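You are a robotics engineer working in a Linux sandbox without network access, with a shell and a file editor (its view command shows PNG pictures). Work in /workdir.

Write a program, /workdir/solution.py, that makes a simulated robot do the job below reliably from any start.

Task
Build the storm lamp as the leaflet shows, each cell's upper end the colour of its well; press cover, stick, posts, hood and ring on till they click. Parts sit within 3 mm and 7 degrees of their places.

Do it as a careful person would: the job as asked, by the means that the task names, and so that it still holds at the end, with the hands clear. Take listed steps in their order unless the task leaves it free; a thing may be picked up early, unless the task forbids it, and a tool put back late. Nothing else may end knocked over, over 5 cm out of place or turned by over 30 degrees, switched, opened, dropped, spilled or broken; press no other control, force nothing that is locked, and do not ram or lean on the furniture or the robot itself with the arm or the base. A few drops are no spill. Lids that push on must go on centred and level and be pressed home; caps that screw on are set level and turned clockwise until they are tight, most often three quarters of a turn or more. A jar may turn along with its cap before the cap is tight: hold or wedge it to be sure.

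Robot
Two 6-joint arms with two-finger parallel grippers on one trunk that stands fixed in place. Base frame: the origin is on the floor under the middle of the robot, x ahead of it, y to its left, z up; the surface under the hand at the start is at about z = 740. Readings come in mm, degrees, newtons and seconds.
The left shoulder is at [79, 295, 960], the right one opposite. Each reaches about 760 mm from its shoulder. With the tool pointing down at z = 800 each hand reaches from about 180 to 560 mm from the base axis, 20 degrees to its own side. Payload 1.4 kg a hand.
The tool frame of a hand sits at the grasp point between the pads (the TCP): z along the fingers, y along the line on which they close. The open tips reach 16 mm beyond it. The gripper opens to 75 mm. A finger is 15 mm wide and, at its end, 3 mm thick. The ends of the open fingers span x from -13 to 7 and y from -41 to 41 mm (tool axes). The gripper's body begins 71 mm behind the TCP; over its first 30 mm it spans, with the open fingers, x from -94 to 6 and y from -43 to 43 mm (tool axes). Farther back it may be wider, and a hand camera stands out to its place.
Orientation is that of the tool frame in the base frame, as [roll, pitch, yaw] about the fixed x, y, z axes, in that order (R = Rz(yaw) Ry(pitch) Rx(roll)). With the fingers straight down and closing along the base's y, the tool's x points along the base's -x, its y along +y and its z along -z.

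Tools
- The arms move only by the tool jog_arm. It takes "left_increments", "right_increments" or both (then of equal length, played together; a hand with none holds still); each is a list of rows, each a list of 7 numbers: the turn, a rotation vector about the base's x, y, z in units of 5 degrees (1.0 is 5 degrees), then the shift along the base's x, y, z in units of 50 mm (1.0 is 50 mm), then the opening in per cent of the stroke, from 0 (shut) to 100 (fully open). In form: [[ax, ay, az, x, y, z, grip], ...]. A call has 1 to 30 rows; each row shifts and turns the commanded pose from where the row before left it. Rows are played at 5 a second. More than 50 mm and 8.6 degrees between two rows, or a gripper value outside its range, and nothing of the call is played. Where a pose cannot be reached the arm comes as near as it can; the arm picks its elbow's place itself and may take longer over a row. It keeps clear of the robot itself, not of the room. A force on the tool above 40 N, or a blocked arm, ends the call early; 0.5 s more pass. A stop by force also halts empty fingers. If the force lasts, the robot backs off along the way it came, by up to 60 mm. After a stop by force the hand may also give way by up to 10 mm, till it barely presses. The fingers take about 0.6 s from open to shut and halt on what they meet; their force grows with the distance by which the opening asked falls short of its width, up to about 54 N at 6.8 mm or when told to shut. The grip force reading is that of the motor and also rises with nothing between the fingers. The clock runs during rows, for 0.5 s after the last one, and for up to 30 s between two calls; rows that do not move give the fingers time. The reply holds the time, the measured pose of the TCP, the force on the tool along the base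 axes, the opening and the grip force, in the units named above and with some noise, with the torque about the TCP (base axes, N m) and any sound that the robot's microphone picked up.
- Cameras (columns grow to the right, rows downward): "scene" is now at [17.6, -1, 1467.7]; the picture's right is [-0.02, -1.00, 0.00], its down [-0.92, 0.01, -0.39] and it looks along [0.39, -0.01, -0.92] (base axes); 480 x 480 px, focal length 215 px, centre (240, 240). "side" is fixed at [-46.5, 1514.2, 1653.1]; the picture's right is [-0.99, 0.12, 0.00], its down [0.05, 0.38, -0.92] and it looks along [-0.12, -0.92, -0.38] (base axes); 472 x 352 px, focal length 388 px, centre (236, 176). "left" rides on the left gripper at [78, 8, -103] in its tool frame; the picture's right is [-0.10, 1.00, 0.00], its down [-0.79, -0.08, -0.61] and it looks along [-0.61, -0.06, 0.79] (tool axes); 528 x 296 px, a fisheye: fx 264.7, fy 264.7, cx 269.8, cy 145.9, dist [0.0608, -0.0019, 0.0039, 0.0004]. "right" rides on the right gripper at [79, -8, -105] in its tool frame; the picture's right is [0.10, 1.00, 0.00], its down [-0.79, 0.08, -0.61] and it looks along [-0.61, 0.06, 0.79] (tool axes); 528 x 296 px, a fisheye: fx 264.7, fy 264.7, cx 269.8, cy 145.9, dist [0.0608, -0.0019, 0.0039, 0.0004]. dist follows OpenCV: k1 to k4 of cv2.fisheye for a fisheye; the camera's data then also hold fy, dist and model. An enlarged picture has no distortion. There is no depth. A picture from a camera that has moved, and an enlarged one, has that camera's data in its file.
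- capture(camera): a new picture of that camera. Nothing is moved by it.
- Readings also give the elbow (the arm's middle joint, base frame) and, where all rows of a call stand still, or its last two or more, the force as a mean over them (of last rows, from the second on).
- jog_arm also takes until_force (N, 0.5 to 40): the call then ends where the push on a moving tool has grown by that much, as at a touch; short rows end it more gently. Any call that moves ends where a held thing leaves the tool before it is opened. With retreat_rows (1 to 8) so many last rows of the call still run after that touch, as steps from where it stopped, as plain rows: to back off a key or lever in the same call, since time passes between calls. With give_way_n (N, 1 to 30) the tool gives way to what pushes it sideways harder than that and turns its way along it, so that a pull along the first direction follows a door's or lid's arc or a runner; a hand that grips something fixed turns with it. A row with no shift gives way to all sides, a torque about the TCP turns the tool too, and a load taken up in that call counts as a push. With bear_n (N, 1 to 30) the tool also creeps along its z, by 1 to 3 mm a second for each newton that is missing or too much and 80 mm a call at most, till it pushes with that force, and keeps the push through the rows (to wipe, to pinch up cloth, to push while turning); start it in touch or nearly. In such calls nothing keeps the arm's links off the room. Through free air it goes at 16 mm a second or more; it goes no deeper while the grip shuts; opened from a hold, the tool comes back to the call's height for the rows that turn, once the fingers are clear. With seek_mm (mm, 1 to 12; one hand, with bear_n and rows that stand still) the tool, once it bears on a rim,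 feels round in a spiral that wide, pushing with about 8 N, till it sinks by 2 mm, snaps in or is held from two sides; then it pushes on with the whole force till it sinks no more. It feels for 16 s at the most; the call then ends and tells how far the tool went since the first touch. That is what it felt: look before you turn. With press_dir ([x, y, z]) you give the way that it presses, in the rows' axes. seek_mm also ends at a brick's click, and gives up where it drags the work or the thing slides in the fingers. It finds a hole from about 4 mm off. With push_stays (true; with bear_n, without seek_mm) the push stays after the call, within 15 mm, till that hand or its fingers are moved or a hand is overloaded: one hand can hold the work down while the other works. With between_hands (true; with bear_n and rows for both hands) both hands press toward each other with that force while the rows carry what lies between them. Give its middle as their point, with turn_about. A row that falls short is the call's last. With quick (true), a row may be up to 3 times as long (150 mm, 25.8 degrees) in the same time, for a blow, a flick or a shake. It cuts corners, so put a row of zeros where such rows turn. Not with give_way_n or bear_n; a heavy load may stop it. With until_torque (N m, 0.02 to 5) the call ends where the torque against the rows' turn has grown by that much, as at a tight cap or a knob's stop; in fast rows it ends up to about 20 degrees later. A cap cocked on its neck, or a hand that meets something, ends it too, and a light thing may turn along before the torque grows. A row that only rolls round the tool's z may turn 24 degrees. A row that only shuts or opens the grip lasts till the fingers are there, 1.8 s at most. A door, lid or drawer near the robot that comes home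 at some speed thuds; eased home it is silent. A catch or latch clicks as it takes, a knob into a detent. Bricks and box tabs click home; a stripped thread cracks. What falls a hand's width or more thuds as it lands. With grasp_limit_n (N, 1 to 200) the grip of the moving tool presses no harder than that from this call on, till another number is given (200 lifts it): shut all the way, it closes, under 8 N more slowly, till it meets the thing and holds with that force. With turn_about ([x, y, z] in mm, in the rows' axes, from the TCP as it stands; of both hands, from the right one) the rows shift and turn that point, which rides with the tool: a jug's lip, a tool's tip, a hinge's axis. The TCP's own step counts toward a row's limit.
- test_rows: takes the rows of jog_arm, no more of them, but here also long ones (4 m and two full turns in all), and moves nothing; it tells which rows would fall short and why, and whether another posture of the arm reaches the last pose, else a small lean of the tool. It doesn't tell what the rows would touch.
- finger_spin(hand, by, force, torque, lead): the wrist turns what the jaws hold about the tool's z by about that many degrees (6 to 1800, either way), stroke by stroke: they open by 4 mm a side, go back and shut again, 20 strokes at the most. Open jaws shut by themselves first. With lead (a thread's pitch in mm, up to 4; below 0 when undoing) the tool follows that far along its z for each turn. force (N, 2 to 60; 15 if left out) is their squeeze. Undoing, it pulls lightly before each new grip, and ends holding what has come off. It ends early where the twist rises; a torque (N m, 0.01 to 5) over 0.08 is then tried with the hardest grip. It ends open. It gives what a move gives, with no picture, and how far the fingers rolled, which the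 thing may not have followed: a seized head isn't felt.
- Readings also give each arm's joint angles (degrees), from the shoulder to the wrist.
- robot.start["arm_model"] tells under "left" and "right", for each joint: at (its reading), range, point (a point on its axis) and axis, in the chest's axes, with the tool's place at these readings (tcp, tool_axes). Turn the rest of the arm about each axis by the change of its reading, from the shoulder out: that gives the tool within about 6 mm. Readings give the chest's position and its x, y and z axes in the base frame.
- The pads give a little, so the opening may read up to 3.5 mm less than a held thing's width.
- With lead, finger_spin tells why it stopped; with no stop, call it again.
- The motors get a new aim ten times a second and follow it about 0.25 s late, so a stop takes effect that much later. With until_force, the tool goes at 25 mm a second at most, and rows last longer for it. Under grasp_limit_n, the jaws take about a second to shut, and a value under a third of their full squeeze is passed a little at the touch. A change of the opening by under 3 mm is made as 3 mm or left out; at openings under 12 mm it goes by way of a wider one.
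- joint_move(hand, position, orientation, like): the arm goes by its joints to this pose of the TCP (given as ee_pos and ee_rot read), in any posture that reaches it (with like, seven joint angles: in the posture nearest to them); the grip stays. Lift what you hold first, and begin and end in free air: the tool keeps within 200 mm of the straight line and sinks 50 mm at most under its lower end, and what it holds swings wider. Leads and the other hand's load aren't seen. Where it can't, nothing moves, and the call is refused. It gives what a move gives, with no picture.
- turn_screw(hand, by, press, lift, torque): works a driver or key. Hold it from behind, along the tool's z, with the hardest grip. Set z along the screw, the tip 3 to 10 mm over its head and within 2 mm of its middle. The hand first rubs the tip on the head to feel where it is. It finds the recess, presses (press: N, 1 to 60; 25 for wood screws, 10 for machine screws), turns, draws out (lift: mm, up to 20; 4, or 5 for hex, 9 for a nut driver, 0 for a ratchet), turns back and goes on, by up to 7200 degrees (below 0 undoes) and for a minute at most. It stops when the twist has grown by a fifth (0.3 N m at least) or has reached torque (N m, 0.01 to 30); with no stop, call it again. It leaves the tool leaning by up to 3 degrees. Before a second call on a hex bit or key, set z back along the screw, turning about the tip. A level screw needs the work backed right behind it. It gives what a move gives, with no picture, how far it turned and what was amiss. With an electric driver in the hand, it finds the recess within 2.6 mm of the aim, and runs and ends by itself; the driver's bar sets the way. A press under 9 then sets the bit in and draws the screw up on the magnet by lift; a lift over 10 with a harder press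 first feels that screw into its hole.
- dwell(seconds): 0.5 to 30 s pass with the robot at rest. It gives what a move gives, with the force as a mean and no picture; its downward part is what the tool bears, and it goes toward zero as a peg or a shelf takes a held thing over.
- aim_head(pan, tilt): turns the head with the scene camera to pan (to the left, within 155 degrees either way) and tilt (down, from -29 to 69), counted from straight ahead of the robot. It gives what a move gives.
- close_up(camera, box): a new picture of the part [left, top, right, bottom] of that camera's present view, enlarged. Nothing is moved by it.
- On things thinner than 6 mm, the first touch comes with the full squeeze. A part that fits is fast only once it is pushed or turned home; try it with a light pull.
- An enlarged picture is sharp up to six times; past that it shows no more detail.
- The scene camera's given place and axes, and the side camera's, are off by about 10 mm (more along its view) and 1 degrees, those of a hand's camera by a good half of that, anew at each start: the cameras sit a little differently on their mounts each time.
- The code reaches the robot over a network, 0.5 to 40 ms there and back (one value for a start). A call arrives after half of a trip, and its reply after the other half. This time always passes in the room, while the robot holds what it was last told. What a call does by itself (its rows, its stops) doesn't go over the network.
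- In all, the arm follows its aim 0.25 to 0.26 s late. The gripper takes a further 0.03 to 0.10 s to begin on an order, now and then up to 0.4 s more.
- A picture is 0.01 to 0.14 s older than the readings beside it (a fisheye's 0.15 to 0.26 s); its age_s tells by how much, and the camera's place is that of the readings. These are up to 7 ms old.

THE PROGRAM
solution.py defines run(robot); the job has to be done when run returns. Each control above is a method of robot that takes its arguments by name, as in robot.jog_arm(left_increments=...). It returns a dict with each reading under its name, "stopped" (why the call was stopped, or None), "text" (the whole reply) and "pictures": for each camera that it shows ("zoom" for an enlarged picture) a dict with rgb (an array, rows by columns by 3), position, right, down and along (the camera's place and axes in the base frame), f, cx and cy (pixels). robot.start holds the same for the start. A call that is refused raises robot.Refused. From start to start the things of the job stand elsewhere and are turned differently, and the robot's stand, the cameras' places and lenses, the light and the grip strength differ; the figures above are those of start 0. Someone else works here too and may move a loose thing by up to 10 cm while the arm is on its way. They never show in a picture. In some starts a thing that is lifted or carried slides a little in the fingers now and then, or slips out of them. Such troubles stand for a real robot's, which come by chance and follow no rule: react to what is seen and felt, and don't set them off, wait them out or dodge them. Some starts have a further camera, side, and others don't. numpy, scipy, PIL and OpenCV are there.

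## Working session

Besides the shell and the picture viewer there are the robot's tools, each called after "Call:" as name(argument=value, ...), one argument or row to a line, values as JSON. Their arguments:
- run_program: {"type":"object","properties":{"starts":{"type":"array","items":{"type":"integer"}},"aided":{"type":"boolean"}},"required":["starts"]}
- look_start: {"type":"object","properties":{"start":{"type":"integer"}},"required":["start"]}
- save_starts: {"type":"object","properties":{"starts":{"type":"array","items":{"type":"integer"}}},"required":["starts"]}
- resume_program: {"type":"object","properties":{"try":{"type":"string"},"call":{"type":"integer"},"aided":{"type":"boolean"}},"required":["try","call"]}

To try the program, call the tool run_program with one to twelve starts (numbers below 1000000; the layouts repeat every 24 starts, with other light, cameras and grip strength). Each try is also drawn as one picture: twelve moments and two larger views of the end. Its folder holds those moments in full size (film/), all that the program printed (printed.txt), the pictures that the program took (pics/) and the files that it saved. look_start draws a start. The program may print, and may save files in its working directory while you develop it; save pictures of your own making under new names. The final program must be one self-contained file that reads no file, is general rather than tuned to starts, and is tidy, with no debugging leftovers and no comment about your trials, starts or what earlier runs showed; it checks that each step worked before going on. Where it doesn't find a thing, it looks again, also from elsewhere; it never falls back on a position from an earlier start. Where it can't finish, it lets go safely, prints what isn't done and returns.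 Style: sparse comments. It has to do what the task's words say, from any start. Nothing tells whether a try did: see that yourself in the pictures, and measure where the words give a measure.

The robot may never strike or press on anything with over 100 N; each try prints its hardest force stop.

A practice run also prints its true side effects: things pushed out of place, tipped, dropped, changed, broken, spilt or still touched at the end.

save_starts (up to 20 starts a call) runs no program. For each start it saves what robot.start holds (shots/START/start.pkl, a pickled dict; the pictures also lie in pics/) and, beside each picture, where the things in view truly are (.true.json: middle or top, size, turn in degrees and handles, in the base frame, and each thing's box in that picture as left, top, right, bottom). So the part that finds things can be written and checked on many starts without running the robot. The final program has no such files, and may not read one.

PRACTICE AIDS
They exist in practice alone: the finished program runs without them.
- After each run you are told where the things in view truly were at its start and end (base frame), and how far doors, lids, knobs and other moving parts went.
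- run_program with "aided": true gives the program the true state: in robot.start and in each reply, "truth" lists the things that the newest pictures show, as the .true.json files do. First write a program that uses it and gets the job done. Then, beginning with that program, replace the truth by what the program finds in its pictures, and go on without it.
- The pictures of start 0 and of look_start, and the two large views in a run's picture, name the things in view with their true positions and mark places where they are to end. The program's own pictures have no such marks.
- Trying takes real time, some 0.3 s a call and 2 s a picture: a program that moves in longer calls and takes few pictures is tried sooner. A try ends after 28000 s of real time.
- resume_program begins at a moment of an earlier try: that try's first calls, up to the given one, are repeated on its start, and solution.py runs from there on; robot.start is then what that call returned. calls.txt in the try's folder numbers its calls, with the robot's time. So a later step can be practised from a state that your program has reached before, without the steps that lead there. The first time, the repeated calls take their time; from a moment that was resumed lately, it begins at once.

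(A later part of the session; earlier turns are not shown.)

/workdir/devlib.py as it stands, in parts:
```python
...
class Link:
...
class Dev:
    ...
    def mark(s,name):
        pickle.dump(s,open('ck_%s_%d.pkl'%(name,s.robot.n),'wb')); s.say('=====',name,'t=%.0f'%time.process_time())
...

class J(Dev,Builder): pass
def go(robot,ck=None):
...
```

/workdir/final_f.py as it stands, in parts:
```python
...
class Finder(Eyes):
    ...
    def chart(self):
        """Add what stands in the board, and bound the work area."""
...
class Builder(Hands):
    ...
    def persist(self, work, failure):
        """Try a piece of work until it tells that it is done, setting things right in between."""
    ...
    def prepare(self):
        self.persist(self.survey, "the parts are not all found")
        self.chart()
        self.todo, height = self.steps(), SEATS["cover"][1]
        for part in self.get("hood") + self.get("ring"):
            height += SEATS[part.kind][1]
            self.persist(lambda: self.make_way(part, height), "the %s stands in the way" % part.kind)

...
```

View /workdir/m1.png

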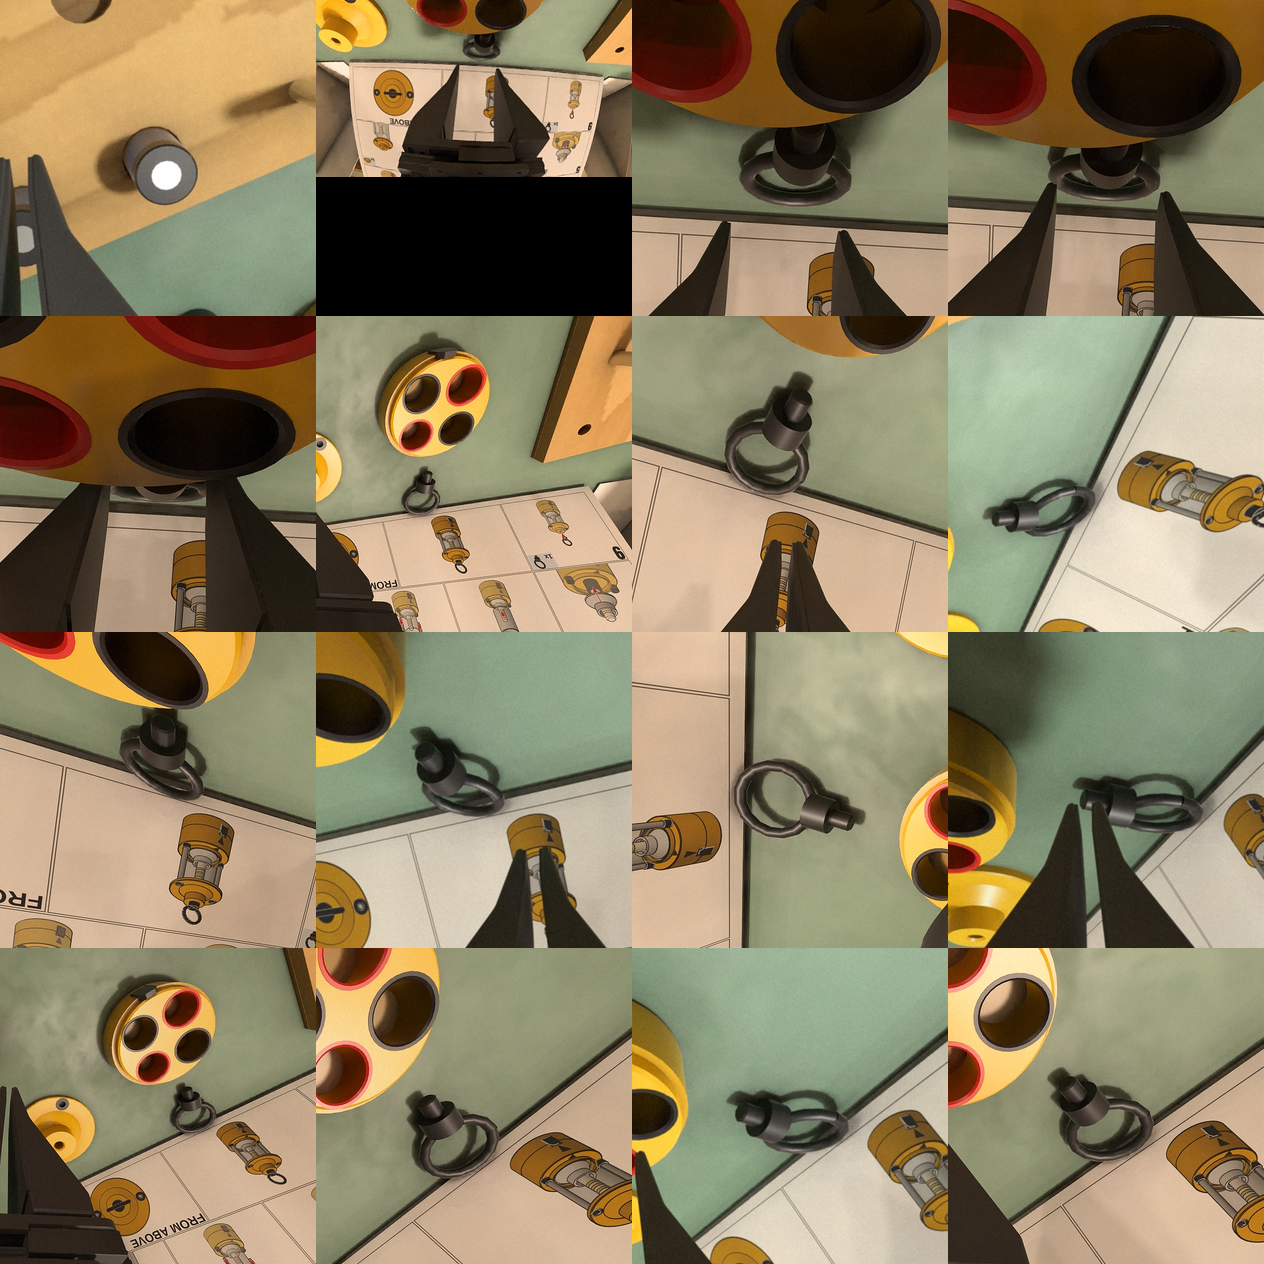

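View /workdir/m2.png

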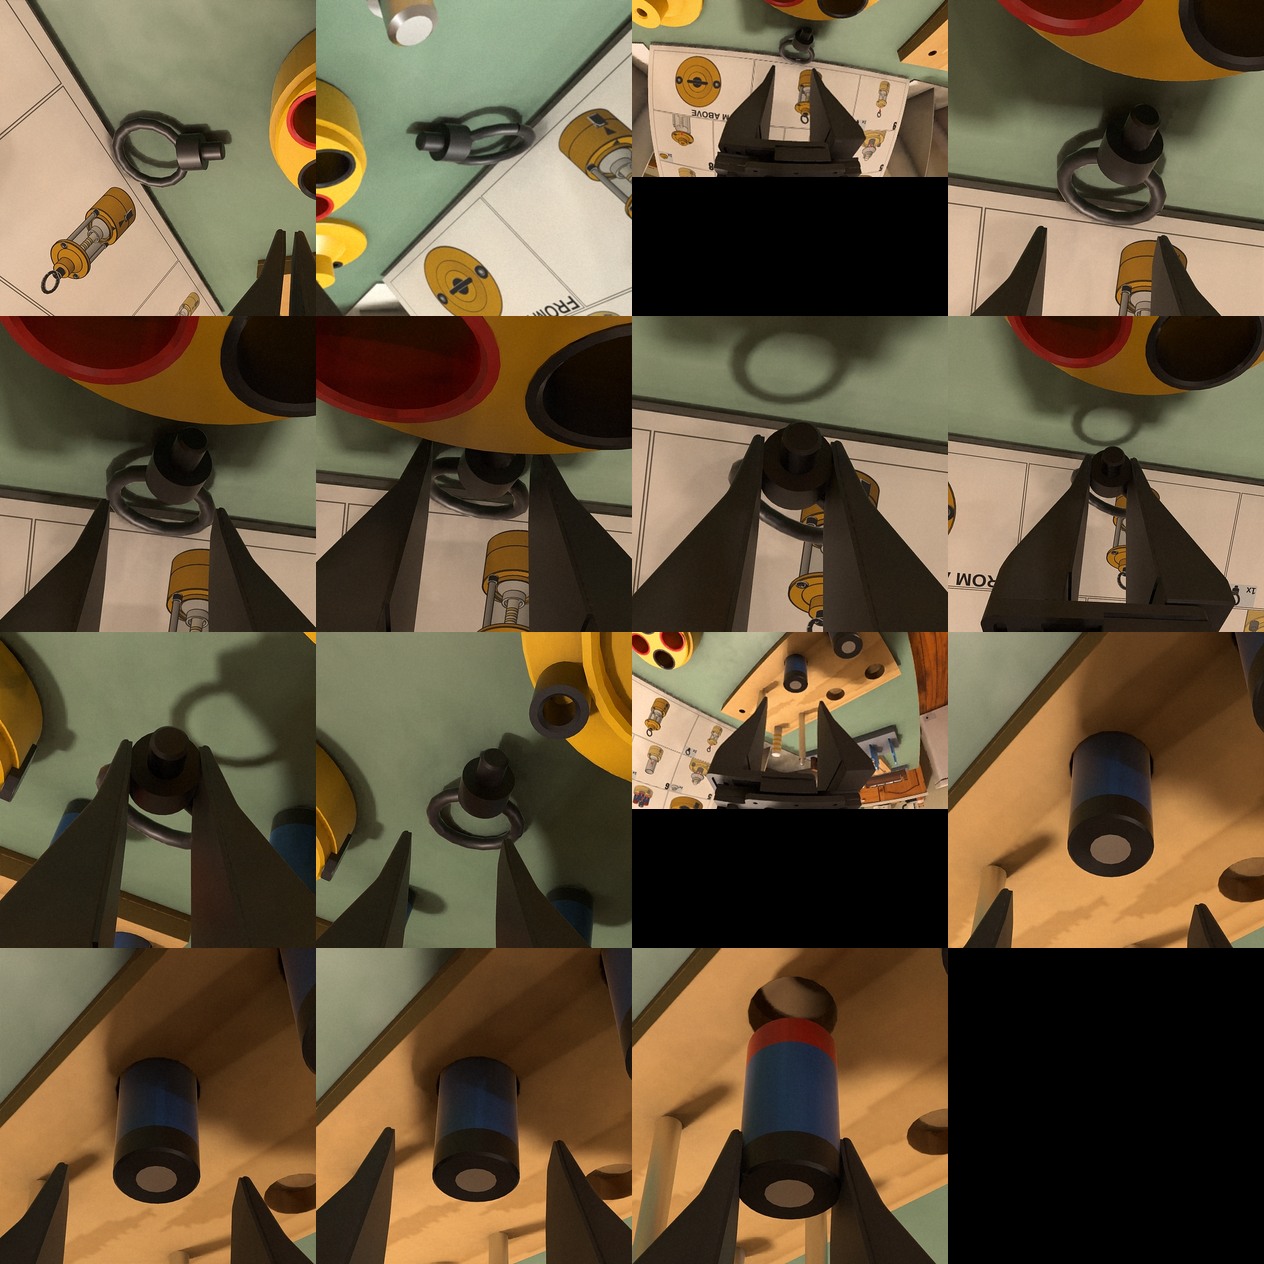

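```bash
cd /workdir && sed -n 185,270p src/i_find.py; cat src/g_room.py
```

```text
                    self.parts.remove(part)
        return not self.missing()

    def chart(self):
        """Add what stands in the board, and bound the work area."""
        board, = self.get("board")
        self.root, = self.get("base")
        self.area = np.vstack([part_balls(part.kind, part.T)[:, :2] for part in self.parts if part is not board]
                              + [apply(board.T, box((-125, 125), (-65, 65), (0,)))[:, :2]])
        for kind, (x, y, _, z) in zip(("post", "post", "stick"), (HOLES[4], HOLES[5], HOLES[7])):
            self.parts.append(Body(self.world, kind, board, at(x, y, z), [0.5, 0.5, 0.5, 1, 1, 1]))
            self.parts[-1].attach(None)
        self.leaflet = board.T[1, 3] - 155
        self.furnish()

    def close_looks(self, points, size, steep=2):
        """Yields enlarged pictures of some points of the room, each from another side."""
        middle = np.mean(points, axis=0)
        for attempt in range(4):
            arm = self.looker(middle, attempt % 2)
            if self.view(arm, points, 200 + size, self.random.normal(size=3) if attempt >= steep else None):
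                yield self.picture(arm, middle, size + 40)

    def inspect(self, part):
        """Make sure of a loose part from close by, and of which way round it is."""
        shape, T = part.shape, part.place()
        middle, lying = apply(T, shape.middle), lies(part.kind, T)
        rest = LYING[part.kind] if lying else at()
        for pic in self.close_looks(patch(middle, shape.size), shape.size):
            others = self.scenery(pic.arm.camera, part)
            finds = [(*find, kind) for kind in (CELLS if part.kind in CELLS and not lying else [part.kind])
                     for find in self.sightings(pic, middle[:2], kind, rest, others, 0)]
            merit, sight, T, kind = max(finds, key=lambda find: find[0], default=(0, None, None, None))
            self.say("inspect", part.kind, [round(find[0], 2) for find in finds], kind)
            if merit > 0.27 and kind == part.kind and not self.taken(kind, T, part):
                part.merit = merit
                self.stand(part, T, 10)
                self.take_in(pic, part, sight)
                if part.kind not in MARKS or self.read_marks(pic, part):
                    return True
        return False

    def pin_down(self, part, T):
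        """Make sure, from several sides, of a part that rests askew or on something."""
        shape, good, turned = part.shape, 0, part.kind not in ("cover", "hood")
        part.put(None, T, [8] * 6, pose(p=shape.middle))
        middle = apply(T, shape.middle)
        for count, pic in enumerate(self.close_looks(patch(middle, shape.size, middle[2]), shape.size, 1)):
            camera = pic.arm.camera
            if (self.sense(pic, part, 0.22) or 0) > 0.25:
                good += 1
                if not turned:
                    T, others = part.place(camera), self.scenery(camera, part)
                    yaw = max(range(0, 180, 5), key=lambda yaw: search(pic, shape, [T @ at(yaw=yaw)], 1, others)[0][0])
                    part.attach(None, at(yaw=yaw))
                    part.loosen([0, 0, 0, 0, 0, 4])
                    self.sense(pic, part)
                    turned = part.kind not in MARKS or self.read_marks(pic, part)
            self.say("pin", part.kind, good, part.place()[:3, 3], tilt_of(part.place()))
            if good > 1 and turned or good < count:
                break
        return good > 1 and turned and self.can_rest(part) and not self.taken(part.kind, part.place(), part, BROAD)

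    def can_rest(self, part):
        """Whether a part lies over the table, and is borne on all sides of its middle."""
        balls = part_balls(part.kind, part.place())
        room = distances(balls[:, :3], self.obstacles(part)) - balls[:, 3]
        sides = np.array([turn([0, 0, a])[0, :2] for a in range(0, 360, 30)])
        borne = (balls[room < 9, :2] - part.middle()[:2]) @ sides.T
        return (balls[:, 2] - balls[:, 3]).min() > TABLE - 7 and borne.max(0, initial=-99).min() > -10

    def read_marks(self, pic, part):
        """Turn the base or the cover to where its key or arrow shows, and read the wells' colours."""
        camera, (mark, period) = pic.arm.camera, MARKS[part.kind]
        others, scores = self.scenery(camera, part), {}
        for yaw in range(0, 360, period):
            T = part.place(camera) @ at(yaw=yaw)
            sight = refine(pic, mark, T, [0.3] * 5 + [1], others + [(part.shape, T)], 2)
            scores[yaw] = sight.score
        second, best = sorted(scores, key=scores.get)[-2:]
        self.say("marks", part.kind, {k: round(v, 2) for k, v in scores.items()})
        if scores[best] < max(0.25, scores[second] + 0.15):
            return False
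        part.attach(None, at(yaw=best))
        if part.kind == "base":
            around = np.radians(np.arange(0, 360, 10))


# ---------------------------------------------------------------- keeping clear

# Balls that cover a finger (z, thickness, the x of each), the gripper and the links (link, x, z, radius).
FINGER = ((12.5, 3.2, (5.5, 1, -3.8)), (7, 4.5, (4.2, -2.5, -9.5)), (1, 6, (2.5, -6, -15)), (-8, 8.5, (1, -11, -22)),
          (-18, 12, (0, -15, -29)), (-30, 16, (-2, -20, -38)), (-45, 22, (-4, -28, -52)),
          (-60, 26, (-6, -32, -58, -80)))
GRIPPER = ([(x, y, -86, 22) for x in (-12, -44, -76) for y in (-28, 0, 28)] + [(-44, 0, z, 34) for z in (-120, -160)]
           + [(87, 0, -113, 28), (50, 0, -125, 16), (15, 0, -128, 16)])
LINKS = ([(1, 20, z, 48) for z in (120, 180, 240, 305)] + [(2, x, 365, 46) for x in (60, 110, 160, 210, 265)]
         + [(3, 305, 335, 34), (3, 333, 291, 40), (4, 265, 310, 34)])
# Balls round a hand that the robot itself keeps off its body.
GUARD = np.array([(x, s * y, z, r) for s in (1, -1) for x, y, z, r in (
    (5, 41, 10, 16), (-14, 20, -9, 39), (8, 53, -31, 14), (1, 52, -58, 26), (-51, 49, -81, 31), (-92, 61, -61, 17),
    (-44, 0, -140, 43), (72, 10, -107, 28), (107, 13, -127, 9))])


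def hidden_by_robot(eyes, points):
    """Whether the robot's plate is in the line from each eye to each point."""
    return eyes[..., 0] + (points - eyes)[..., 0] * np.clip((895 - eyes[..., 2]) / (points - eyes)[..., 2], 0, 1) < 160


def prism(T, x, y, length, width, radius, low, high):
    return inv(T @ at(x, y, (low + high) / 2)), np.array([length, width, (high - low) / 2]), radius


def bulk(body, T=None):
    return [prism(body.place() if T is None else T, *piece) for piece in BULK[body.kind]]


def distances(points, prisms):
    """From each point to the nearest prism."""
    best = np.full(points.shape[:-1], 200.0)
    for T, half, radius in prisms:
        d = np.abs(points @ T[:3, :3].T + T[:3, 3]) - half
        flat = np.hypot(np.maximum(d[..., 0], 0), np.maximum(d[..., 1], 0))
        flat += np.minimum(np.maximum(d[..., 0], d[..., 1]), 0) - radius
        best = np.minimum(best, np.hypot(np.maximum(flat, 0), np.maximum(d[..., 2], 0))
                          + np.minimum(np.maximum(flat, d[..., 2]), 0))
    return best


def hand_balls(opening):
    fingers = [(x, s * (opening + thick) / 2, z, thick / 2) for z, thick, xs in FINGER for x in xs for s in (1, -1)]
    return np.array(fingers + GRIPPER)


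def part_balls(kind, T):
    balls = []
    for x, y, length, _, radius, low, high in BULK[kind]:
        r = min(radius, 5, (high - low) / 2)
        around = np.arange(0, 2 * np.pi, 2 * np.pi / max(1, int(radius / 3) * (radius > r) + 3 * (radius > r)))
        balls += [(x + dx + (radius - r) * np.cos(a), y + (radius - r) * np.sin(a), z, r)
                  for z in np.linspace(low + r, high - r, int((high - low) / 22) + 2)
                  for a in around for dx in {-length, length}]
    balls = np.array(balls)
    return np.c_[apply(T, balls[:, :3]), balls[:, 3]]


def arm_balls(arm, q, held=None):
    """Centres in the room, and radii, of the balls that cover an arm in these postures."""
    if held is None:
        held = hand_balls(max(arm.width, arm.opening))
        if arm.load is not None:
            held = np.vstack([held, part_balls(arm.load.kind, arm.load.T)])
    M = arm.parent.T @ links(AXES, arm.chain.points, q + arm.error[:6])
    tool = M[..., 5, :, :] @ arm.chain.tool
    hand = np.swapaxes(tool[..., :3, :] @ np.c_[held[:, :3], np.ones(len(held))].T, -1, -2)
    rest = np.stack([(M[..., link, :3, :] @ [x, 0, z, 1]) for link, x, z, _ in LINKS], -2)
    return np.concatenate([hand, rest], -2), np.r_[held[:, 3], [ball[3] for ball in LINKS]]


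def apart(balls, others, least=4):
    """Room between two arms; the robot itself keeps all but their fingers well apart."""
    (A, a), (B, b) = balls, others
    A, a, B, b = A[..., a > least, :], a[a > least], B[b > least], b[b > least]
    d = np.sqrt(np.maximum((A ** 2).sum(-1)[..., None] + (B ** 2).sum(-1) - 2 * A @ B.T, 0))
    return (d - (a + 8 * (a > 15))[:, None] - b - 8 * (b > 15)).min((-1, -2))


def even_path(chain, corners, pace):
    """Postures along straight joint moves, about pace mm apart, closer at the ends; and the length."""
    fine = np.vstack([np.linspace(a, b, 12)[:-1] for a, b in zip(corners, corners[1:])] + [corners[-1]])
    steps = np.maximum(np.linalg.norm(np.diff(chain.pose(fine)[:, :3, 3], axis=0), axis=1),
                       6 * np.abs(np.diff(fine, axis=0)).max(1))
    s = np.r_[0, np.cumsum(steps + 1e-6)]
    t = np.linspace(0, 1, int(1.3 * s[-1] / pace) + 4)
    t = (t - 0.6 * np.sin(2 * np.pi * t) / (2 * np.pi)) * s[-1]
    return np.stack([np.interp(t, s, joint) for joint in fine.T], 1), s[-1]


class Room:
    """The arms, the parts and the furniture, and safe ways between them."""

    def __init__(self, robot):
        self.robot, self.world = robot, World()
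        self.arms = [Arm(self.world, robot, side) for side in ("left", "right")]
        self.parts, self.attempt = [], 0
        self.area, self.reached, self.leaflet = None, [], None
        self.furnish()
        self.random = np.random.default_rng(0)

    def other(self, arm):
        return self.arms[arm is self.arms[0]]

    def furnish(self, reached=()):
        """The table, the robot and the unseen room round it; the leaflets behind the parts; whatever is beside them."""
        self.furniture = [prism(at(), 500, 0, 1500, 1500, 0, TABLE - 200, TABLE),
                          prism(at(), -50, 0, 200, 400, 0, 830, 893),
                          prism(at(), 10, 0, 0, 0, 45, 893, 1500),
                          prism(at(), -630, 0, 500, 1500, 0, 0, 2000)]
        self.furniture += [prism(at(), -370, y, 500, 500, 0, 0, 2000) for y in (910, -910)]
        if self.area is None:
            self.furniture += [prism(at(), 500, 0, 1500, 1500, 0, TABLE, TABLE + 140),
                               prism(at(), 650, 0, 200, 1500, 0, TABLE, 1020)]
            return
        self.reached += list(reached)
        bounds = np.vstack([self.area, *(points - [16, 0] for points in self.reached)])
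        (_, right), (far, left) = bounds.min(0), bounds.max(0)
        foot = at(far + 18, self.leaflet, TABLE)
        self.furniture += [prism(foot @ pose(turn([0, 30, 0])), 50, 0, 50, 250, 0, 0, 315)]
        self.furniture += [prism(foot @ pose(turn([0, 6, 0])), 112, y, 100, 400, 0, 0, 274) for y in (585, -585)]
        self.furniture += [prism(at(z=TABLE), 400, y, 400, 200, 0, 0, 85) for y in (left + 235, right - 235)]

    def get(self, *kinds):
        return [part for part in self.parts if part.kind in kinds]

    def obstacles(self, *skip):
        return self.furniture + [piece for part in self.parts if part not in skip and part.parent not in self.arms
                                 for piece in bulk(part)]

    def screened(self, eyes, points, *skip):
        """Whether a broad part is in the line from each eye to each point."""
        broad = [part for part in self.get(*BROAD) if part not in skip and part.parent not in self.arms]
        lines = points + np.multiply.outer(np.arange(10, 120, 14), unit(eyes - points))
        return distances(lines, [piece for part in broad for piece in bulk(part)]).min(0) < 2.5

    def clearance(self, arm, q, obstacles, held=None):
        """Room to the obstacles, and to the margin that the robot keeps between a hand and its own body."""
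        centres, radii = arm_balls(arm, q, held)
        T = arm.chain.shoulder @ arm.chain.pose(q)
        guard = GUARD[:, :3] @ np.swapaxes(T[..., :3, :3], -1, -2) + T[..., None, :3, 3]
        body = [prism(arm.chain.shoulder, 0, 0, 0, 0, 50, 0, 120), prism(at(), -50, 0, 200, 400, 0, 798, 854)]
        return np.minimum((distances(centres, obstacles) - radii).min(-1),
                          (distances(guard, body) - GUARD[:, 3]).min(-1) - 8)

    def elbow_room(self, arm, q, held=None):
        other = self.other(arm)
        return apart(arm_balls(arm, q, held), arm_balls(other, other.q))

    def raised(self, arm, q, height):
        """A posture that holds the tool higher, leaning and drawn in where it must be."""
        T = arm.pose_at(q)
        out = turn([0, 0, q[0]])
        for lean, back in ((0, 0), (10, 10), (20, 20), (30, 30), (45, 40), (60, 50)):
            high = arm.posture(pose(turn(-lean * out[:, 1]) @ T[:3, :3], T[:3, 3] + height * UP - back * out[:, 0]))
            if arm.chain.slack(high) > 5:
                return high
        return q

    def routes(self, arm, goal):
        heights = (0, 35, 70, 110, 160)
        ups, downs = ([q] + [self.raised(arm, q, h) for h in heights[1:]] for q in (arm.q, goal))
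        ways = [[arm.q, up, down, goal] for up in ups for down in downs]
        yield from sorted(ways, key=lambda way: even_path(arm.chain, way, 100)[1])
        for count in range(300):
            up, down = (side[self.random.integers(4)] for side in (ups, downs))
            vias = up + (down - up) * np.sort(self.random.random(1 + count % 2))[:, None]
            vias += self.random.normal([0, -12, -5, -10, 0, 0], [18, 15, 15, 20, 12, 20], vias.shape)
            if arm.chain.slack(vias).min() > 5:
                yield [arm.q, up, *vias, down, goal]

    def level_routes(self, arm, goal):
        """Ways that keep a carried part level and low: straight or round something, rising at once or late."""
        A, B = arm.place() @ arm.load.T, arm.pose_at(goal) @ arm.load.T
        a, b, spin = A[:3, 3], B[:3, 3], turn_of(B @ inv(A))
        along, far = unit(b - a)[:2], norm((b - a)[:2])
        heights = {round(z) for z in (a[2], b[2], *(min(a[2], b[2]) + np.array([12, 28, 50])))}
        for z, aside, late in itertools.product(heights, (0, 35, -35, 70, -70, 110, -110), (0, 95)):
            if far > 1.2 * (abs(aside) + late) and (not late or z < b[2] - 10):
                top, end = max(z, b[2]), b[:2] - late * unit(along)
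                middle = (a[:2] + end) / 2 + aside * unit(along)[::-1] * [1, -1]
                corners = np.array([a, [*a[:2], z], [*middle, z], [*end, z], [*end, top], [*b[:2], top], b])
                points = np.vstack([np.linspace(p, q, int(norm(q - p) / 30) + 2)[1:]
                                    for p, q in zip(corners, corners[1:])])
                gone = np.cumsum(np.linalg.norm(np.diff([a, *points], axis=0) * [1, 1, 0.2], axis=1) + 1e-3)
                poses = np.array([pose(turn(spin * s) @ A[:3, :3], p) for p, s in zip(points, gone / gone[-1])])
                q = arm.posture(poses @ inv(arm.load.T))
                if arm.chain.slack(q).min() > 3 and np.abs(np.diff([arm.q, *q], axis=0)).max() < 60:
                    yield [arm.q, *q[:-1], goal]

    def plan_travel(self, arm, goal):
        """A clear path with room to spare: with a load low and slow, else over the tops of loose parts."""
        if arm.chain.slack(goal) < 0:
            return None
        obstacles, found, loaded = self.obstacles(), [], arm.load is not None
        level = list(self.level_routes(arm, goal)) if loaded else []
        for count, corners in enumerate(itertools.chain(level, self.routes(arm, goal)), -len(level)):
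            path, length = even_path(arm.chain, corners, 12)
            centres, radii = arm_balls(arm, path)
            room = np.minimum(self.clearance(arm, path, obstacles), self.elbow_room(arm, path))
            low = (centres[..., 2] - radii).min(-1) - TABLE

            def lack(have, most, rate, axes):
                ends = [have[end] + rate * np.linalg.norm((centres - centres[end])[:, 0, :axes], axis=1)
                        for end in (0, -1)]
                return max(0, (np.minimum(most, np.minimum(*ends)) - have).max() - 2)

            if lack(room, 9, 0.1, 3) == 0:
                risk = 40 * lack(room, 22, 0.3, 3) + (0 if loaded else 10 * lack(low, 95, 0.8, 2))
                found.append((length * (low.mean() / 40 + (count >= 0) if loaded else 1) + risk, count, corners))
                if count >= 0 and risk < 30 or count > 30 and len(found) > 5:
                    break
        for _, _, corners in sorted(found)[:4]:
            path = even_path(arm.chain, corners, 16 if loaded else 36)[0][1:]
            if arm.allowed(path):
                return path

    def travel(self, arm, goal, *later):
        """Take an arm to a posture, first parking the other one if it is in the way there or later."""
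        if arm.chain.slack(np.array([goal, *later])).min() < 0:
            raise Trouble("out of the %s arm's reach" % arm.side)
        needed = np.array([goal, *later, *(np.linspace(arm.q, goal, 8) if arm.load else ())])
        path = self.plan_travel(arm, goal) if self.elbow_room(arm, needed).min() > (30 if arm.load else 5) else None
        if path is None:
            self.park(self.other(arm))
            path = self.plan_travel(arm, goal)
        if path is None:
            raise Trouble("no clear way for the %s arm" % arm.side)
        arm.drive(path)

    def park(self, arm):
        """Take an arm to its own side, if need be after the other one."""
        for one in (arm, self.other(arm), arm):
            out = np.sign(one.parent.T[1, 3])
            paths = (self.plan_travel(one, np.array([out * heading, 0, -8, -20, 0, 0])) for heading in (10, -10, 30))
            path = next((path for path in paths if path is not None), None)
            if path is not None:
                one.drive(path)
                if one is arm:
                    return
        raise Trouble("the %s arm cannot get out of the way" % arm.side)
```

```bash
cd /workdir && cat src/h_eyes.py; sed -n 1,90p src/j_job.py
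```

```text
# ---------------------------------------------------------------- looking

class Eyes(Room):
    """Pictures of the hand cameras, fitted into the filter."""

    def __init__(self, robot):
        super().__init__(robot)
        self.lens = {}
        rest = robot.dwell(seconds=2)
        for arm in self.arms:
            arm.read(rest)
            self.lens[arm] = Picture(robot.capture(camera=arm.side)["pictures"][arm.side])
            arm.mount = arm.camera.T = inv(arm.chain.shoulder @ arm.chain.pose(arm.q)) @ self.lens[arm].read

    def picture(self, arm, point=None, radius=0):
        """The whole view, or an enlarged one of radius mm round a point of the room."""
        if point is None:
            pic = Picture(self.robot.capture(camera=arm.side)["pictures"][arm.side])
        else:
            lens, P = self.lens[arm], apply(inv(arm.camera.place()), point)
            half = int(np.clip(lens.f * np.arctan(radius / norm(P)), 44, 147))
            x, y = np.clip(lens.pixel(P), half, lens.limit - half).astype(int).tolist()
            reply = self.robot.close_up(camera=arm.side, box=[x - half, y - half, x + half, y + half])
            pic = Picture(reply["pictures"]["zoom"])
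        arm.follow(arm.chain.angles(inv(arm.chain.shoulder) @ pic.read @ inv(arm.mount)))
        pic.arm = arm
        return pic

    def scenery(self, camera, *skip):
        """What may hide a part from a camera."""
        things = [(part.shape, part.place(camera)) for part in self.parts if part not in skip]
        things.append((SHAPES["robot"], inv(camera.place())))
        hands = [(hand_shape(round(arm.width), True), arm.place(camera)) for arm in self.arms if arm not in skip]
        return things + hands

    def match(self, pic, shape, T, doubt, others):
        """The best fit of a shape near the pose T; None where the picture should not show it."""
        edges = Edges(pic, shape, T, others)
        if len(edges.u) < 14:
            return None
        J = edges.rates()
        blur, start = np.sqrt(((J @ doubt) * J).sum(1).mean()), T
        if blur > 3.5:
            draws = self.random.multivariate_normal(np.zeros(6), doubt, int(min(24, 2 * blur)))
            guesses = [T] + [nudge(T, 1.3 * d) for d in draws]
            start = search(pic, shape, guesses, 2.5 * blur * edges.mm, others)[0][1]
        return refine(pic, shape, T, np.linalg.inv(6 * doubt), others, np.clip(1.5 * blur, 2, 4), start)

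    def sense(self, pic, body, least=0.15):
        """Fit one body in a picture and correct the filter. Returns the score, or None if it is out of view."""
        camera, is_hand = pic.arm.camera, body in self.arms
        shape = hand_shape(round(body.width), False) if is_hand else body.shape
        T, others = body.place(camera), self.scenery(camera, body)
        sight = self.match(pic, shape, T, body.doubt(camera) + variance([0.6, 0.6, 0.6, 0.4, 0.4, 0.4]), others)
        if sight is None:
            return None
        if sight.score < 0.22 and not is_hand:
            wider = self.match(pic, shape, T, body.doubt(camera) + variance([2.5, 2.5, 2.5, 2, 2, 2]), others)
            sight = wider if wider.score > 1.25 * sight.score else sight
        believed = sight.score < least or self.take_in(pic, body, sight)
        self.note(pic, body, shape, T, sight)
        return sight.score * believed

    def take_in(self, pic, body, sight, movable=True):
        """Correct the filter by a fit. In an unexpected place only a clear fit is believed: the part has moved."""
        camera, line = pic.arm.camera, inv(sight.T)[:3, 3]
        error = variance([0.15, 0.15, 0.15, 0.2, 0.2, 0.2]) * (9 if body in self.arms else 1)
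        error[:3, :3] += np.outer(line, line) * 0.007 ** 2
        info = np.linalg.solve(np.eye(6) + sight.info @ error, sight.info)
        self.mind(body, camera, sight, info)
        if body.surprise(camera, sight.T, info) > 20 and body not in self.arms:
            if not movable or sight.score * min(1, sight.count / 45) < 0.22:
                return False
            level = body.level()
            moved = np.abs(gap(body.place(camera) @ level, sight.T @ level))
            body.loosen(moved * (1 if body.parent else [1, 1, 0, 0, 0, 1]), level)
        body.observe(camera, sight.T, info / max(1, body.surprise(camera, sight.T, info) / 20))
        return True

    def mind(self, *args):
        pass

    def note(self, *args):
        pass

    def say(self, *words):
        pass

    def look(self, arm, point, radius, *bodies, least=0.15):
        pic = self.picture(arm, point, radius)
        return [self.sense(pic, body, least) for body in bodies]

    def visible(self, arm, T, points):
        """What share of the points the arm's camera sees from each pose of the tool."""
        other, cameras = self.other(arm), T @ arm.camera.T
        eyes, rays = cameras[:, None, :3, 3], points - cameras[:, None, :3, 3]
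        seen = self.lens[arm].shows(self.lens[arm].pixel(rays @ cameras[:, :3, :3]), 8) & ~hidden_by_robot(eyes, points)
        hand = hand_shape(round(arm.opening), True)
        depth, _ = hand.cast(arm.camera.T[:3, 3], unit(rays @ T[:, :3, :3]).reshape(-1, 3))
        seen &= np.isinf(depth).reshape(seen.shape)
        centres, radii = arm_balls(other, other.q, hand_balls(other.width))
        lengths, offsets = np.linalg.norm(rays, axis=2), centres - eyes
        along = unit(rays) @ np.swapaxes(offsets, 1, 2)
        seen &= ~(((offsets ** 2).sum(2)[:, None] - along ** 2 < radii ** 2) & (along < lengths[..., None])).any(2)
        return seen.mean(1)

    def viewpoints(self, arm, points, distance, side=None, later=()):
        """Clear postures from which the arm's camera sees these points, best first.

        With side, it looks across that direction; later are postures that the other arm will take.
        """
        n, draw, other, middle = 4000, self.random.uniform, self.other(arm), points.mean(0)
        heading = np.degrees(np.arctan2(*(middle - arm.parent.T[:3, 3])[1::-1]))
        R = Rotation.from_euler("ZY", np.c_[heading + draw(-100, 100, n), draw(-50, 20, n)], degrees=True).as_matrix()
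        T = np.tile(np.eye(4), (n, 1, 1))
        T[:, :3, :3] = R = R @ hand_axes(0)
        sights = unit(np.c_[-np.tan(np.radians(draw(20, 48, n))), draw(-0.9, 0.9, n), np.ones(n)])
        reach = distance * draw(1, 2, n)
        T[:, :3, 3] = middle - (R @ (arm.mount[:3, 3] + sights * reach[:, None])[..., None])[..., 0]
        q = arm.posture(T)
        ok = arm.chain.slack(q) > 6
        q, T, reach = q[ok], T[ok], reach[ok]
        eyes = (T @ arm.camera.T)[:, :3, 3]
        lines = unit(middle - eyes)
        cost = reach / distance + np.abs(q - arm.q).max(1) / 150 + 5 * (1 - self.visible(arm, T, points))
        cost += 4 * self.screened(eyes[:, None], points).mean(1)
        if side is None:
            cost += 3 * (lines[:, 2] + 0.87) ** 2
        else:
            cost += 2 * (lines @ unit(side * [1, 1, 0])) ** 2 + 6 * (lines[:, 2] + 0.42) ** 2
        found, hand = [], hand_balls(arm.opening)
        for batch in np.array_split(np.argsort(cost), len(q) // 150 + 1):
            balls = arm_balls(arm, q[batch], hand)
            room = np.min([self.clearance(arm, q[batch], self.obstacles(), hand)]
                          + [apart(balls, arm_balls(other, p)) - 5 for p in (other.q, *later)], axis=0)
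            found += [(cost[i] + max(0, 28 - r) / 15, i) for i, r in zip(batch, room) if r > 12]
            if len(found) > 20:
                break
        self.say("view", len(found), min(found)[0] if found else None)
        return [q[i] for _, i in sorted(found)]

    def view(self, arm, points, distance, side=None, later=()):
        arm.opening = 4
        for q in self.viewpoints(arm, np.array(points), distance, side, later)[:3]:
            path = self.plan_travel(arm, q)
            if path is not None:
                arm.drive(path)
                return True
        return False


# ---------------------------------------------------------------- handling

PAD = np.array([0.5, 0, 10])
TIPS = np.array([[7, 0, TIP], [-4.7, 0, TIP]])
LEANS = (10, 0, 20, -10, 30, -20, 40, -30, 50)
ROLLS = (0, -8, 8, -16, 16, -24, 24)
YAWS = np.arange(0, 360, 15)
GAP, SIDE_GAP = 22, 14


def lifted(T, height):
    return at(z=height) @ T


def top_of(kind):
    return max(piece[-1] for piece in BULK[kind])


def grasp(kind, yaw, lean):
    """The tool's pose in the frame of a part that it holds."""
    R = hand_axes(yaw, lean)
    return pose(R, (GRIPS[kind][1] + ((PAD - TIPS) @ R[2]).max()) * UP - R @ PAD)


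def grasps(kind, yaws=YAWS):
    """Ways to hold an upright part, in groups: how unusual the lean is, and the poses."""
    if kind == "ring":
        return [(((lean - 8) / 20) ** 2 + (tilt / 20) ** 2,
                 [lifted(pose(turn([0, tilt, 0])), HOOP) @ lifted(grasp(kind, yaw, lean), -HOOP) for yaw in (90, 270)])
                for lean in LEANS for tilt in (0, -15, 15, -30, 30)]
    return [(((lean - 8) / 20) ** 2, [grasp(kind, yaw, lean) for yaw in yaws]) for lean in LEANS]


def side_grasps(kind, T):
    """Ways to take a part that lies at T, best by its lower half: how unusual each is, and the pose."""
    (_, height, width, along), middle = SIDES[kind], SHAPES[kind].middle[2]
    floor, heading = apply(T, middle * UP)[2] - height, np.degrees(np.arctan2(T[1, 2], T[0, 2]))
    places = [(0, along, 0, width)] + [(8, z, 0, width) for z in (middle, 2 * middle - 12, 14) if kind != "ring"]
    places += [(8, middle, 90, 2 * middle)] * (kind in CELLS)
    for (odd, along, across, width), yaw, lean, roll in itertools.product(places, (0, 180), LEANS, ROLLS):
        corners = np.vstack([TIPS + [0, s * (width / 2 + SIDE_GAP / 2 + 3), 0] for s in (-1, 1)])
        R = turn([0, 0, heading + across]) @ turn([roll, 0, 0]) @ hand_axes(yaw, lean)
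        tool = pose(R, apply(T, along * UP) - R @ (PAD - 4 * UP))
        lift = max(0, floor + 1.5 - apply(tool, corners)[:, 2].min())
        short = max(0, lift / -R[2, 2] - 4)
        if short < 2.6 and not (across and roll):
            odd += 4 * (kind == "ring" and yaw == 0)
            yield odd + ((lean - 8) / 25) ** 2 + (roll / 12) ** 2 + short ** 2, inv(T) @ tool @ at(z=lift / R[2, 2])


def endwise(G):
    return abs(G[2, 1]) > 0.8


def span_of(kind, T, G):
    return top_of(kind) if endwise(G) else SIDES[kind][2] if lies(kind, T) else GRIPS[kind][0]


def rise_of(kind, T):
    """How far over its grasp the open hand is clear of a part."""
    return SIDES[kind][2] / 2 + 32 if lies(kind, T) else top_of(kind) - GRIPS[kind][1] + 25


def way_to(kind, T):
    """From where a hand comes to a part."""
    return UP if lies(kind, T) else T[:3, 2]


def opening_for(kind, T, G):
    return min(STROKE, span_of(kind, T, G) + (SIDE_GAP if lies(kind, T) else GAP))


def hand_at(G, opening):
    balls = hand_balls(opening)
    return apply(G, balls[:, :3]), balls[:, 3]


def in_fingers(part):
    return inv(part.T) @ pose(p=PAD)


class Hands(Finder):
    """Taking loose parts and setting them down."""

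    def costs(self, arm, poses, way, opening, obstacles, pressed=False):
        """How awkward each pose is, with the straight way out from it; infinite where it cannot be had."""
        poses = np.array(poses)
        line = np.stack([poses] * 3, 1)
```

```bash
cd /workdir && sed -n '/if part.kind == "base":/,$p' src/i_find.py | tail -110; cat ps.py | head -30; cat lg.py
```

```text
        if part.kind == "base":
            around = np.radians(np.arange(0, 360, 10))
            rim = np.c_[14.5 * np.cos(around), 14.5 * np.sin(around), 33.7 + 0 * around]
            pixels = [pic.pixel(apply(part.place(camera) @ at(x, y), rim)).clip(0, pic.limit).astype(int)
                      for x, y in WELLS]
            red = np.array([pic.kinds[u[:, 1], u[:, 0], STUFF["R"]].mean() for u in pixels])
            self.say("wells", red * 10)
            if np.diff(np.sort(red))[1] < 0.12:
                return False
            self.wells = ["R" if value > np.median(red) else "K" for value in red]
            part.shape = base_shape(self.wells)
        return True

    def recognise(self, pic, spot, part, heights, wary):
        """Whether a missing part is near a spot: standing, lying, or fallen onto something at one of these heights.

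        While wary, a fit counts less beyond the parts' area, where the leaflets' lines mimic many things.
        """
        kind, others = part.kind, self.scenery(pic.arm.camera)
        rests = [rest for rest in (at(), LYING.get(kind))[kind == "ring":] if rest is not None]

        def best(finds):
            finds = [(merit * (0.7 if wary and apply(T, part.shape.middle)[0] > self.area[:, 0].max() else 1), T)
                     for merit, T in finds]
            return max(finds, key=lambda find: find[0], default=(0, None))

        def resting(spot, span):
            finds = [find for rest in rests for find in self.sightings(pic, spot, kind, rest, others, span)]
            return best((merit, T) for merit, _, T in finds if not self.taken(kind, T, part))

        merit, T = resting(spot, 1)
        worth, S = best(self.strays(pic, spot, kind, heights) if merit < 0.4 and kind not in ("board", "base") else ())
        if S is not None:
            merit, T = max((merit, T), resting(apply(S, part.shape.middle)[:2], 0), key=lambda find: find[0])
        self.say("find", kind, np.array(spot), merit, *([] if T is None else [T[:3, 3], tilt_of(T)]), worth, *([] if S is None else [S[:3, 3], tilt_of(S)]))
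        if worth > max(0.27, 1.25 * merit) and self.pin_down(part, S):
            return True
        if merit > 0.26:
            self.stand(part, T, 10)
            featureless = kind == "globe" and lies(kind, T)
            if self.inspect(part) and (not featureless or self.pin_down(part, part.place())):
                return True
        return 0.27 < worth <= 1.25 * merit and self.pin_down(part, S)

    def find(self, part):
        """Look for a part that has moved or fallen, from where it last was outwards."""
        last = part.middle()[:2]
        low, high = self.area.min(0) - 110, self.area.max(0) + 110
        self.parts.remove(part)
        try:
            for attempt, shift in enumerate(SHIFTS[:2]):
                spots = [spot for spot in SPOTS + shift if (spot > low).all() and (spot < high).all()]
                spots.sort(key=lambda spot: norm(spot - last))
                for spot, pic in self.explore([last] + spots, attempt):
                    tops = [apply(one.place(), BULK[one.kind][0][-1] * UP) for one in self.get(*BROAD)]
                    highest = max([top[2] for top in tops if norm(top[:2] - spot) < 150], default=TABLE)
                    if self.recognise(pic, spot, part, np.arange(TABLE + 5, highest + 25, 40), not attempt):
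                        return self.furnish(part_balls(part.kind, part.place())[:, :2] if part.kind != "board" else ())
            raise Trouble("the %s is lost" % part.kind)
        finally:
            self.parts.append(part)
import re,glob,sys,collections
import numpy as np
K=['c','c','c','c','cover','stick','refl','globe','post','post','hood','ring','end']
R=collections.defaultdict(list)
for f in sorted(sum([glob.glob('runs/%s/log.txt'%a) for a in sys.argv[1:]],[])):
    step=None; seq=[]; last=None
    for l in open(f):
        m=re.match(r'(\d+) (.*)',l)
        if not m: continue
        t=m.group(2).strip()
        if t.startswith('====='):
            w=t.split()[1]; step=int(w[1:]) if w[1:].isdigit() else None
        if t.startswith('press'):
            nums=[float(x) for x in re.findall(r'-?\d+\.?\d*',t)]
            seq.append((nums[0],nums[3],np.hypot(nums[1],nums[2]),'snap' in t))
        elif t.startswith('off') and not seq: last=[float(x) for x in re.findall(r'-?\d+\.?\d*',t)][2]
        elif t.startswith('off') and seq:
            after=[float(x) for x in re.findall(r'-?\d+\.?\d*',t)][2]
            if step is not None: R[K[step]].append((f.split('/')[1],int(m.group(1)),last,seq,after))
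            seq=[]
for k,v in R.items():
    ok=[s[-1] for _,_,_,s,_ in v if s[-1][3]]
    print(k,len(v),'snapped',len(ok),collections.Counter(int(s[0]) for s in ok))
    print('   height before the last step',sorted(round(s[-2][1],1) for _,_,_,s,_ in v if s[-1][3] and len(s)>1)[:14])
    for d,n,b,s,a in v:
        if not s[-1][3]: print('   NO',d,n,'before',b,[(int(x[0]),x[1],round(x[2],1)) for x in s],'after',a)
import sys,re
d,a,b=sys.argv[1],int(sys.argv[2]),int(sys.argv[3]); fits=len(sys.argv)>4
for l in open('/workdir/runs/%s/log.txt'%d):
    m=re.match(r'(\s*)(\d+) ',l)
    if m and a<=int(m.group(2))<=b and (fits and re.search(sys.argv[4],l) or not m.group(1)): print(re.sub(r'\s+',' ',l).strip().replace('np.float64','')[:150])
```

```bash
cd /workdir && cat > solution.py <<'E'
import sys; sys.path.insert(0,'/workdir')
from devlib import *
class K(J):
    def find(s,part):
        s.mark('find'); return J.find(s,part)
    def say(s,*w):
        J.say(s,*w)
        if s.robot.n>135: raise SystemExit
def run(robot):
    j=K(Link(robot))
    try: j.prepare()
    except SystemExit: pass
E
sed -i 's/^class J(Dev,Builder): pass/class J(Dev,Builder): pass/' devlib.py
cat > solution.py <<'E'
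import sys; sys.path.insert(0,'/workdir')
from devlib import *
def run(robot):
    find,say=J.find,J.say
    def f(s,part):
        s.mark('find'); return find(s,part)
    def g(s,*w):
        say(s,*w)
        if s.robot.n>135: raise SystemExit
    J.find,J.say=f,g
    j=J(Link(robot))
    try: j.prepare()
    except SystemExit: pass
E
```

```text
(no output)
```

Call:
run_program(
  starts=[110],
  aided=true,
)

```text
start 110: the program ran to its end; ended at 211 s after 91 calls; force stops 0; side effects: none; picture: runs/063_start110/film.png
truly, at the start (base frame, mm): lamp base middle [489.0, -60.0, 757.0], turned -90.0 degrees; lamp cell middle [327.0, -82.0, 765.0], turned -88.0 degrees; lamp cell middle [407.0, -18.0, 765.0], turned -154.0 degrees; lamp cell middle [343.0, 76.0, 770.0], turned 97.0 degrees; lamp cell middle [407.0, 84.0, 770.0], turned 97.0 degrees; reflector middle [451.0, -371.0, 753.0], turned -169.0 degrees; clear globe middle [575.0, -335.0, 784.0], turned -87.0 degrees; cell cover middle [386.0, -227.0, 770.0], turned -123.0 degrees; light stick middle [531.0, 181.0, 781.0], turned -83.0 degrees; guard post middle [466.0, 173.0, 798.0], turned -83.0 degrees; guard post middle [477.0, 93.0, 798.0], turned -83.0 degrees; lamp hood middle [540.0, -195.0, 756.0], turned -40.0 degrees; carrying ring middle [582.0, -48.0, 748.0], turned 88.0 degrees; cross divider middle [360.0, 435.0, 782.0], turned -90.0 degrees; cross divider middle [412.0, 435.0, 782.0], turned -90.0 degrees; cross divider middle [464.0, 435.0, 782.0], turned -90.0 degrees
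truly, at the end (base frame, mm): lamp base middle [489.0, -60.0, 757.0], turned -90.0 degrees; lamp cell middle [327.0, -82.0, 765.0], turned -88.0 degrees; lamp cell middle [407.0, -18.0, 765.0], turned -154.0 degrees; lamp cell middle [343.0, 76.0, 770.0], turned 97.0 degrees; lamp cell middle [407.0, 84.0, 770.0], turned 97.0 degrees; reflector middle [451.0, -371.0, 753.0], turned -169.0 degrees; clear globe middle [575.0, -335.0, 784.0], turned -87.0 degrees; cell cover middle [386.0, -227.0, 770.0], turned -123.0 degrees; light stick middle [531.0, 181.0, 781.0], turned -83.0 degrees; guard post middle [466.0, 173.0, 798.0], turned -83.0 degrees; guard post middle [477.0, 93.0, 798.0], turned -83.0 degrees; lamp hood middle [540.0, -195.0, 756.0], turned -40.0 degrees; carrying ring middle [400.0, -115.0, 748.0], turned 117.0 degrees; lamp parts board middle [437.0, 129.0, 749.0], turned -83.0 degrees; cross divider middle [360.0, 435.0, 782.0], turned -90.0 degrees; cross divider middle [412.0, 435.0, 782.0], turned -90.0 degrees
```

```bash
cd /workdir && cp final_f.py solution.py; ls runs | tail -2; d=$(ls runs | tail -1); ls runs/$d; python lg.py $d 60 140 .
```

```text
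062_start121
063_start110
calls.txt
film
film.png
fits
log.txt
ov
pics
printed.txt
solution.py
62 inspect ring [(0.42), (0.15)] ring
64 view 23 1.64
67 inspect black cell [(0.22), (0.38)] black cell
67 view 45 1.42
70 inspect black cell [(0.21), (0.34)] black cell
70 relay ring inf 7.61 [ 370.5 -129.7 754.2]
74 r ring score 0.37 n 319 sur 2 [ 2.2 2.4 -2.6 0.3 -0. 0.1]
77 r ring score 0.38 n 224 sur 0 [-0.4 -0. -0.2 0. -0.1 -0. ]
79 r ring score 0.41 n 91 sur 0 [-0.5 -0. -0.4 -0. 0.2 -0.1]
80 width 18.60
81 TRUTH carrying ring [588.0, -49.0, 782.0] 100
82 r ring score 0.29 n 191 sur 17 [ 0.2 1.1 6.1 -0.9 -0.8 -3. ]
84 TRUTH carrying ring [459.0, -143.0, 793.0] 100
85 TRUTH carrying ring [402.0, -115.0, 784.0] 100
86 r ring score 0.33 n 200 sur 3 [ 0.2 -0.7 2.1 -0.4 -0. -1.7]
91 r ring score 0.39 n 305 sur 3 [-2. 0.3 0.4 0.5 0.7 4.9]
```

```bash
cd /workdir && cat > solution.py <<'E'
import sys; sys.path.insert(0,'/workdir')
from devlib import *
def run(robot):
    j=J(Link(robot)); j.persist(j.survey,'survey'); j.chart(); j.mark('chart')
E
grep -n "class Picture" -A42 src/d_vision.py; grep -n "def follow" -A8 src/f_arm.py; grep -n "LYING" src/c_parts.py
```

```text
5:class Picture:
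6-    """A picture with its lens. Poses here are in the camera's frame."""
7-
8-    def __init__(self, data):
9-        self.rgb, self.f, self.dist = data["rgb"], data["f"], data.get("dist")
10-        self.centre = np.array([data["cx"], data["cy"]]) - 0.5
11-        self.limit = np.array(self.rgb.shape[1::-1]) - 1
12-        axes = np.array([data["right"], data["down"], data["along"]]).T
13-        self.read = pose(Rotation.from_matrix(axes).as_matrix(), data["position"])
14-        smooth = cv2.GaussianBlur(self.rgb.astype(np.float32), (0, 0), 0.7)
15-        r, g, b = cv2.split(smooth)
16-        top = smooth.max(2)
17-        v = top + 15
18-        green = cv2.GaussianBlur((g - (r + b) / 2) / v, (0, 0), 0.7)
19-        self.tone = np.dstack([16 * np.sqrt(smooth + 8), 150 * green])
20-        red = step(((r - g) / v - 0.2) / 0.1) * step((0.16 - (g - b) / v) / 0.08)
21-        yellow = step((r - 0.92 * g) / v / 0.07) * step(((g - b) / v - 0.17) / 0.15)
22-        black = step((0.3 - (top - smooth.min(2)) / v) / 0.12) * step((140 - top) / 70) * step((0.06 - green) / 0.045)
23-        blue = step(((b - r) / v - 0.12) / 0.12)
24-        white = step((smooth.min(2) - 150) / 70)
25-        self.kinds = np.dstack([0 * r, yellow, black, red, blue, white])
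26-        self.maps = {}
27-
28-    def pixel(self, P):
29-        if self.dist is None:
30-            return self.centre + self.f * P[..., :2] / np.maximum(P[..., 2:], 1e-3)
31-        r = np.hypot(P[..., 0], P[..., 1]) + 1e-9
32-        t = np.arctan2(r, P[..., 2])
33-        return self.centre + (self.f * t * np.polyval([*self.dist[::-1], 1], t * t) / r)[..., None] * P[..., :2]
34-
35-    def ray(self, u):
36-        d = (np.asarray(u, float) - self.centre) / self.f
37-        if self.dist is None:
38-            return unit(np.concatenate([d, np.ones_like(d[..., :1])], -1))
39-        r = np.linalg.norm(d, axis=-1, keepdims=True) + 1e-9
40-        t = r
41-        for _ in range(6):
42-            t = r / np.polyval([*self.dist[::-1], 1], t * t)
43-        return np.concatenate([d / r * np.sin(t), np.cos(t)], -1)
44-
45-    def shows(self, u, margin=2):
46-        return ((u >= margin) & (u <= self.limit - margin)).all(-1)
47-
125:    def follow(self, q, path=()):
126-        """The joints have gone along a path to the readings q: take up their play and drift."""
127-        steps = np.diff([q if self.q is None else self.q, *path, q], axis=0)
128-        for d in steps:
129-            self.play = np.clip(self.play - d, -PLAY, PLAY)
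130-        moved, P = np.abs(steps).sum(0), self.world.P
131-        keep, cols = np.exp(-moved / 15), np.arange(6, 12) + self.cols.start
132-        P[cols] *= keep[:, None]
133-        P[:, cols] *= keep
106:LYING = {kind: pose(turn([tilt, 0, 0]), height * UP) @ pose(p=-SHAPES[kind].middle)
```

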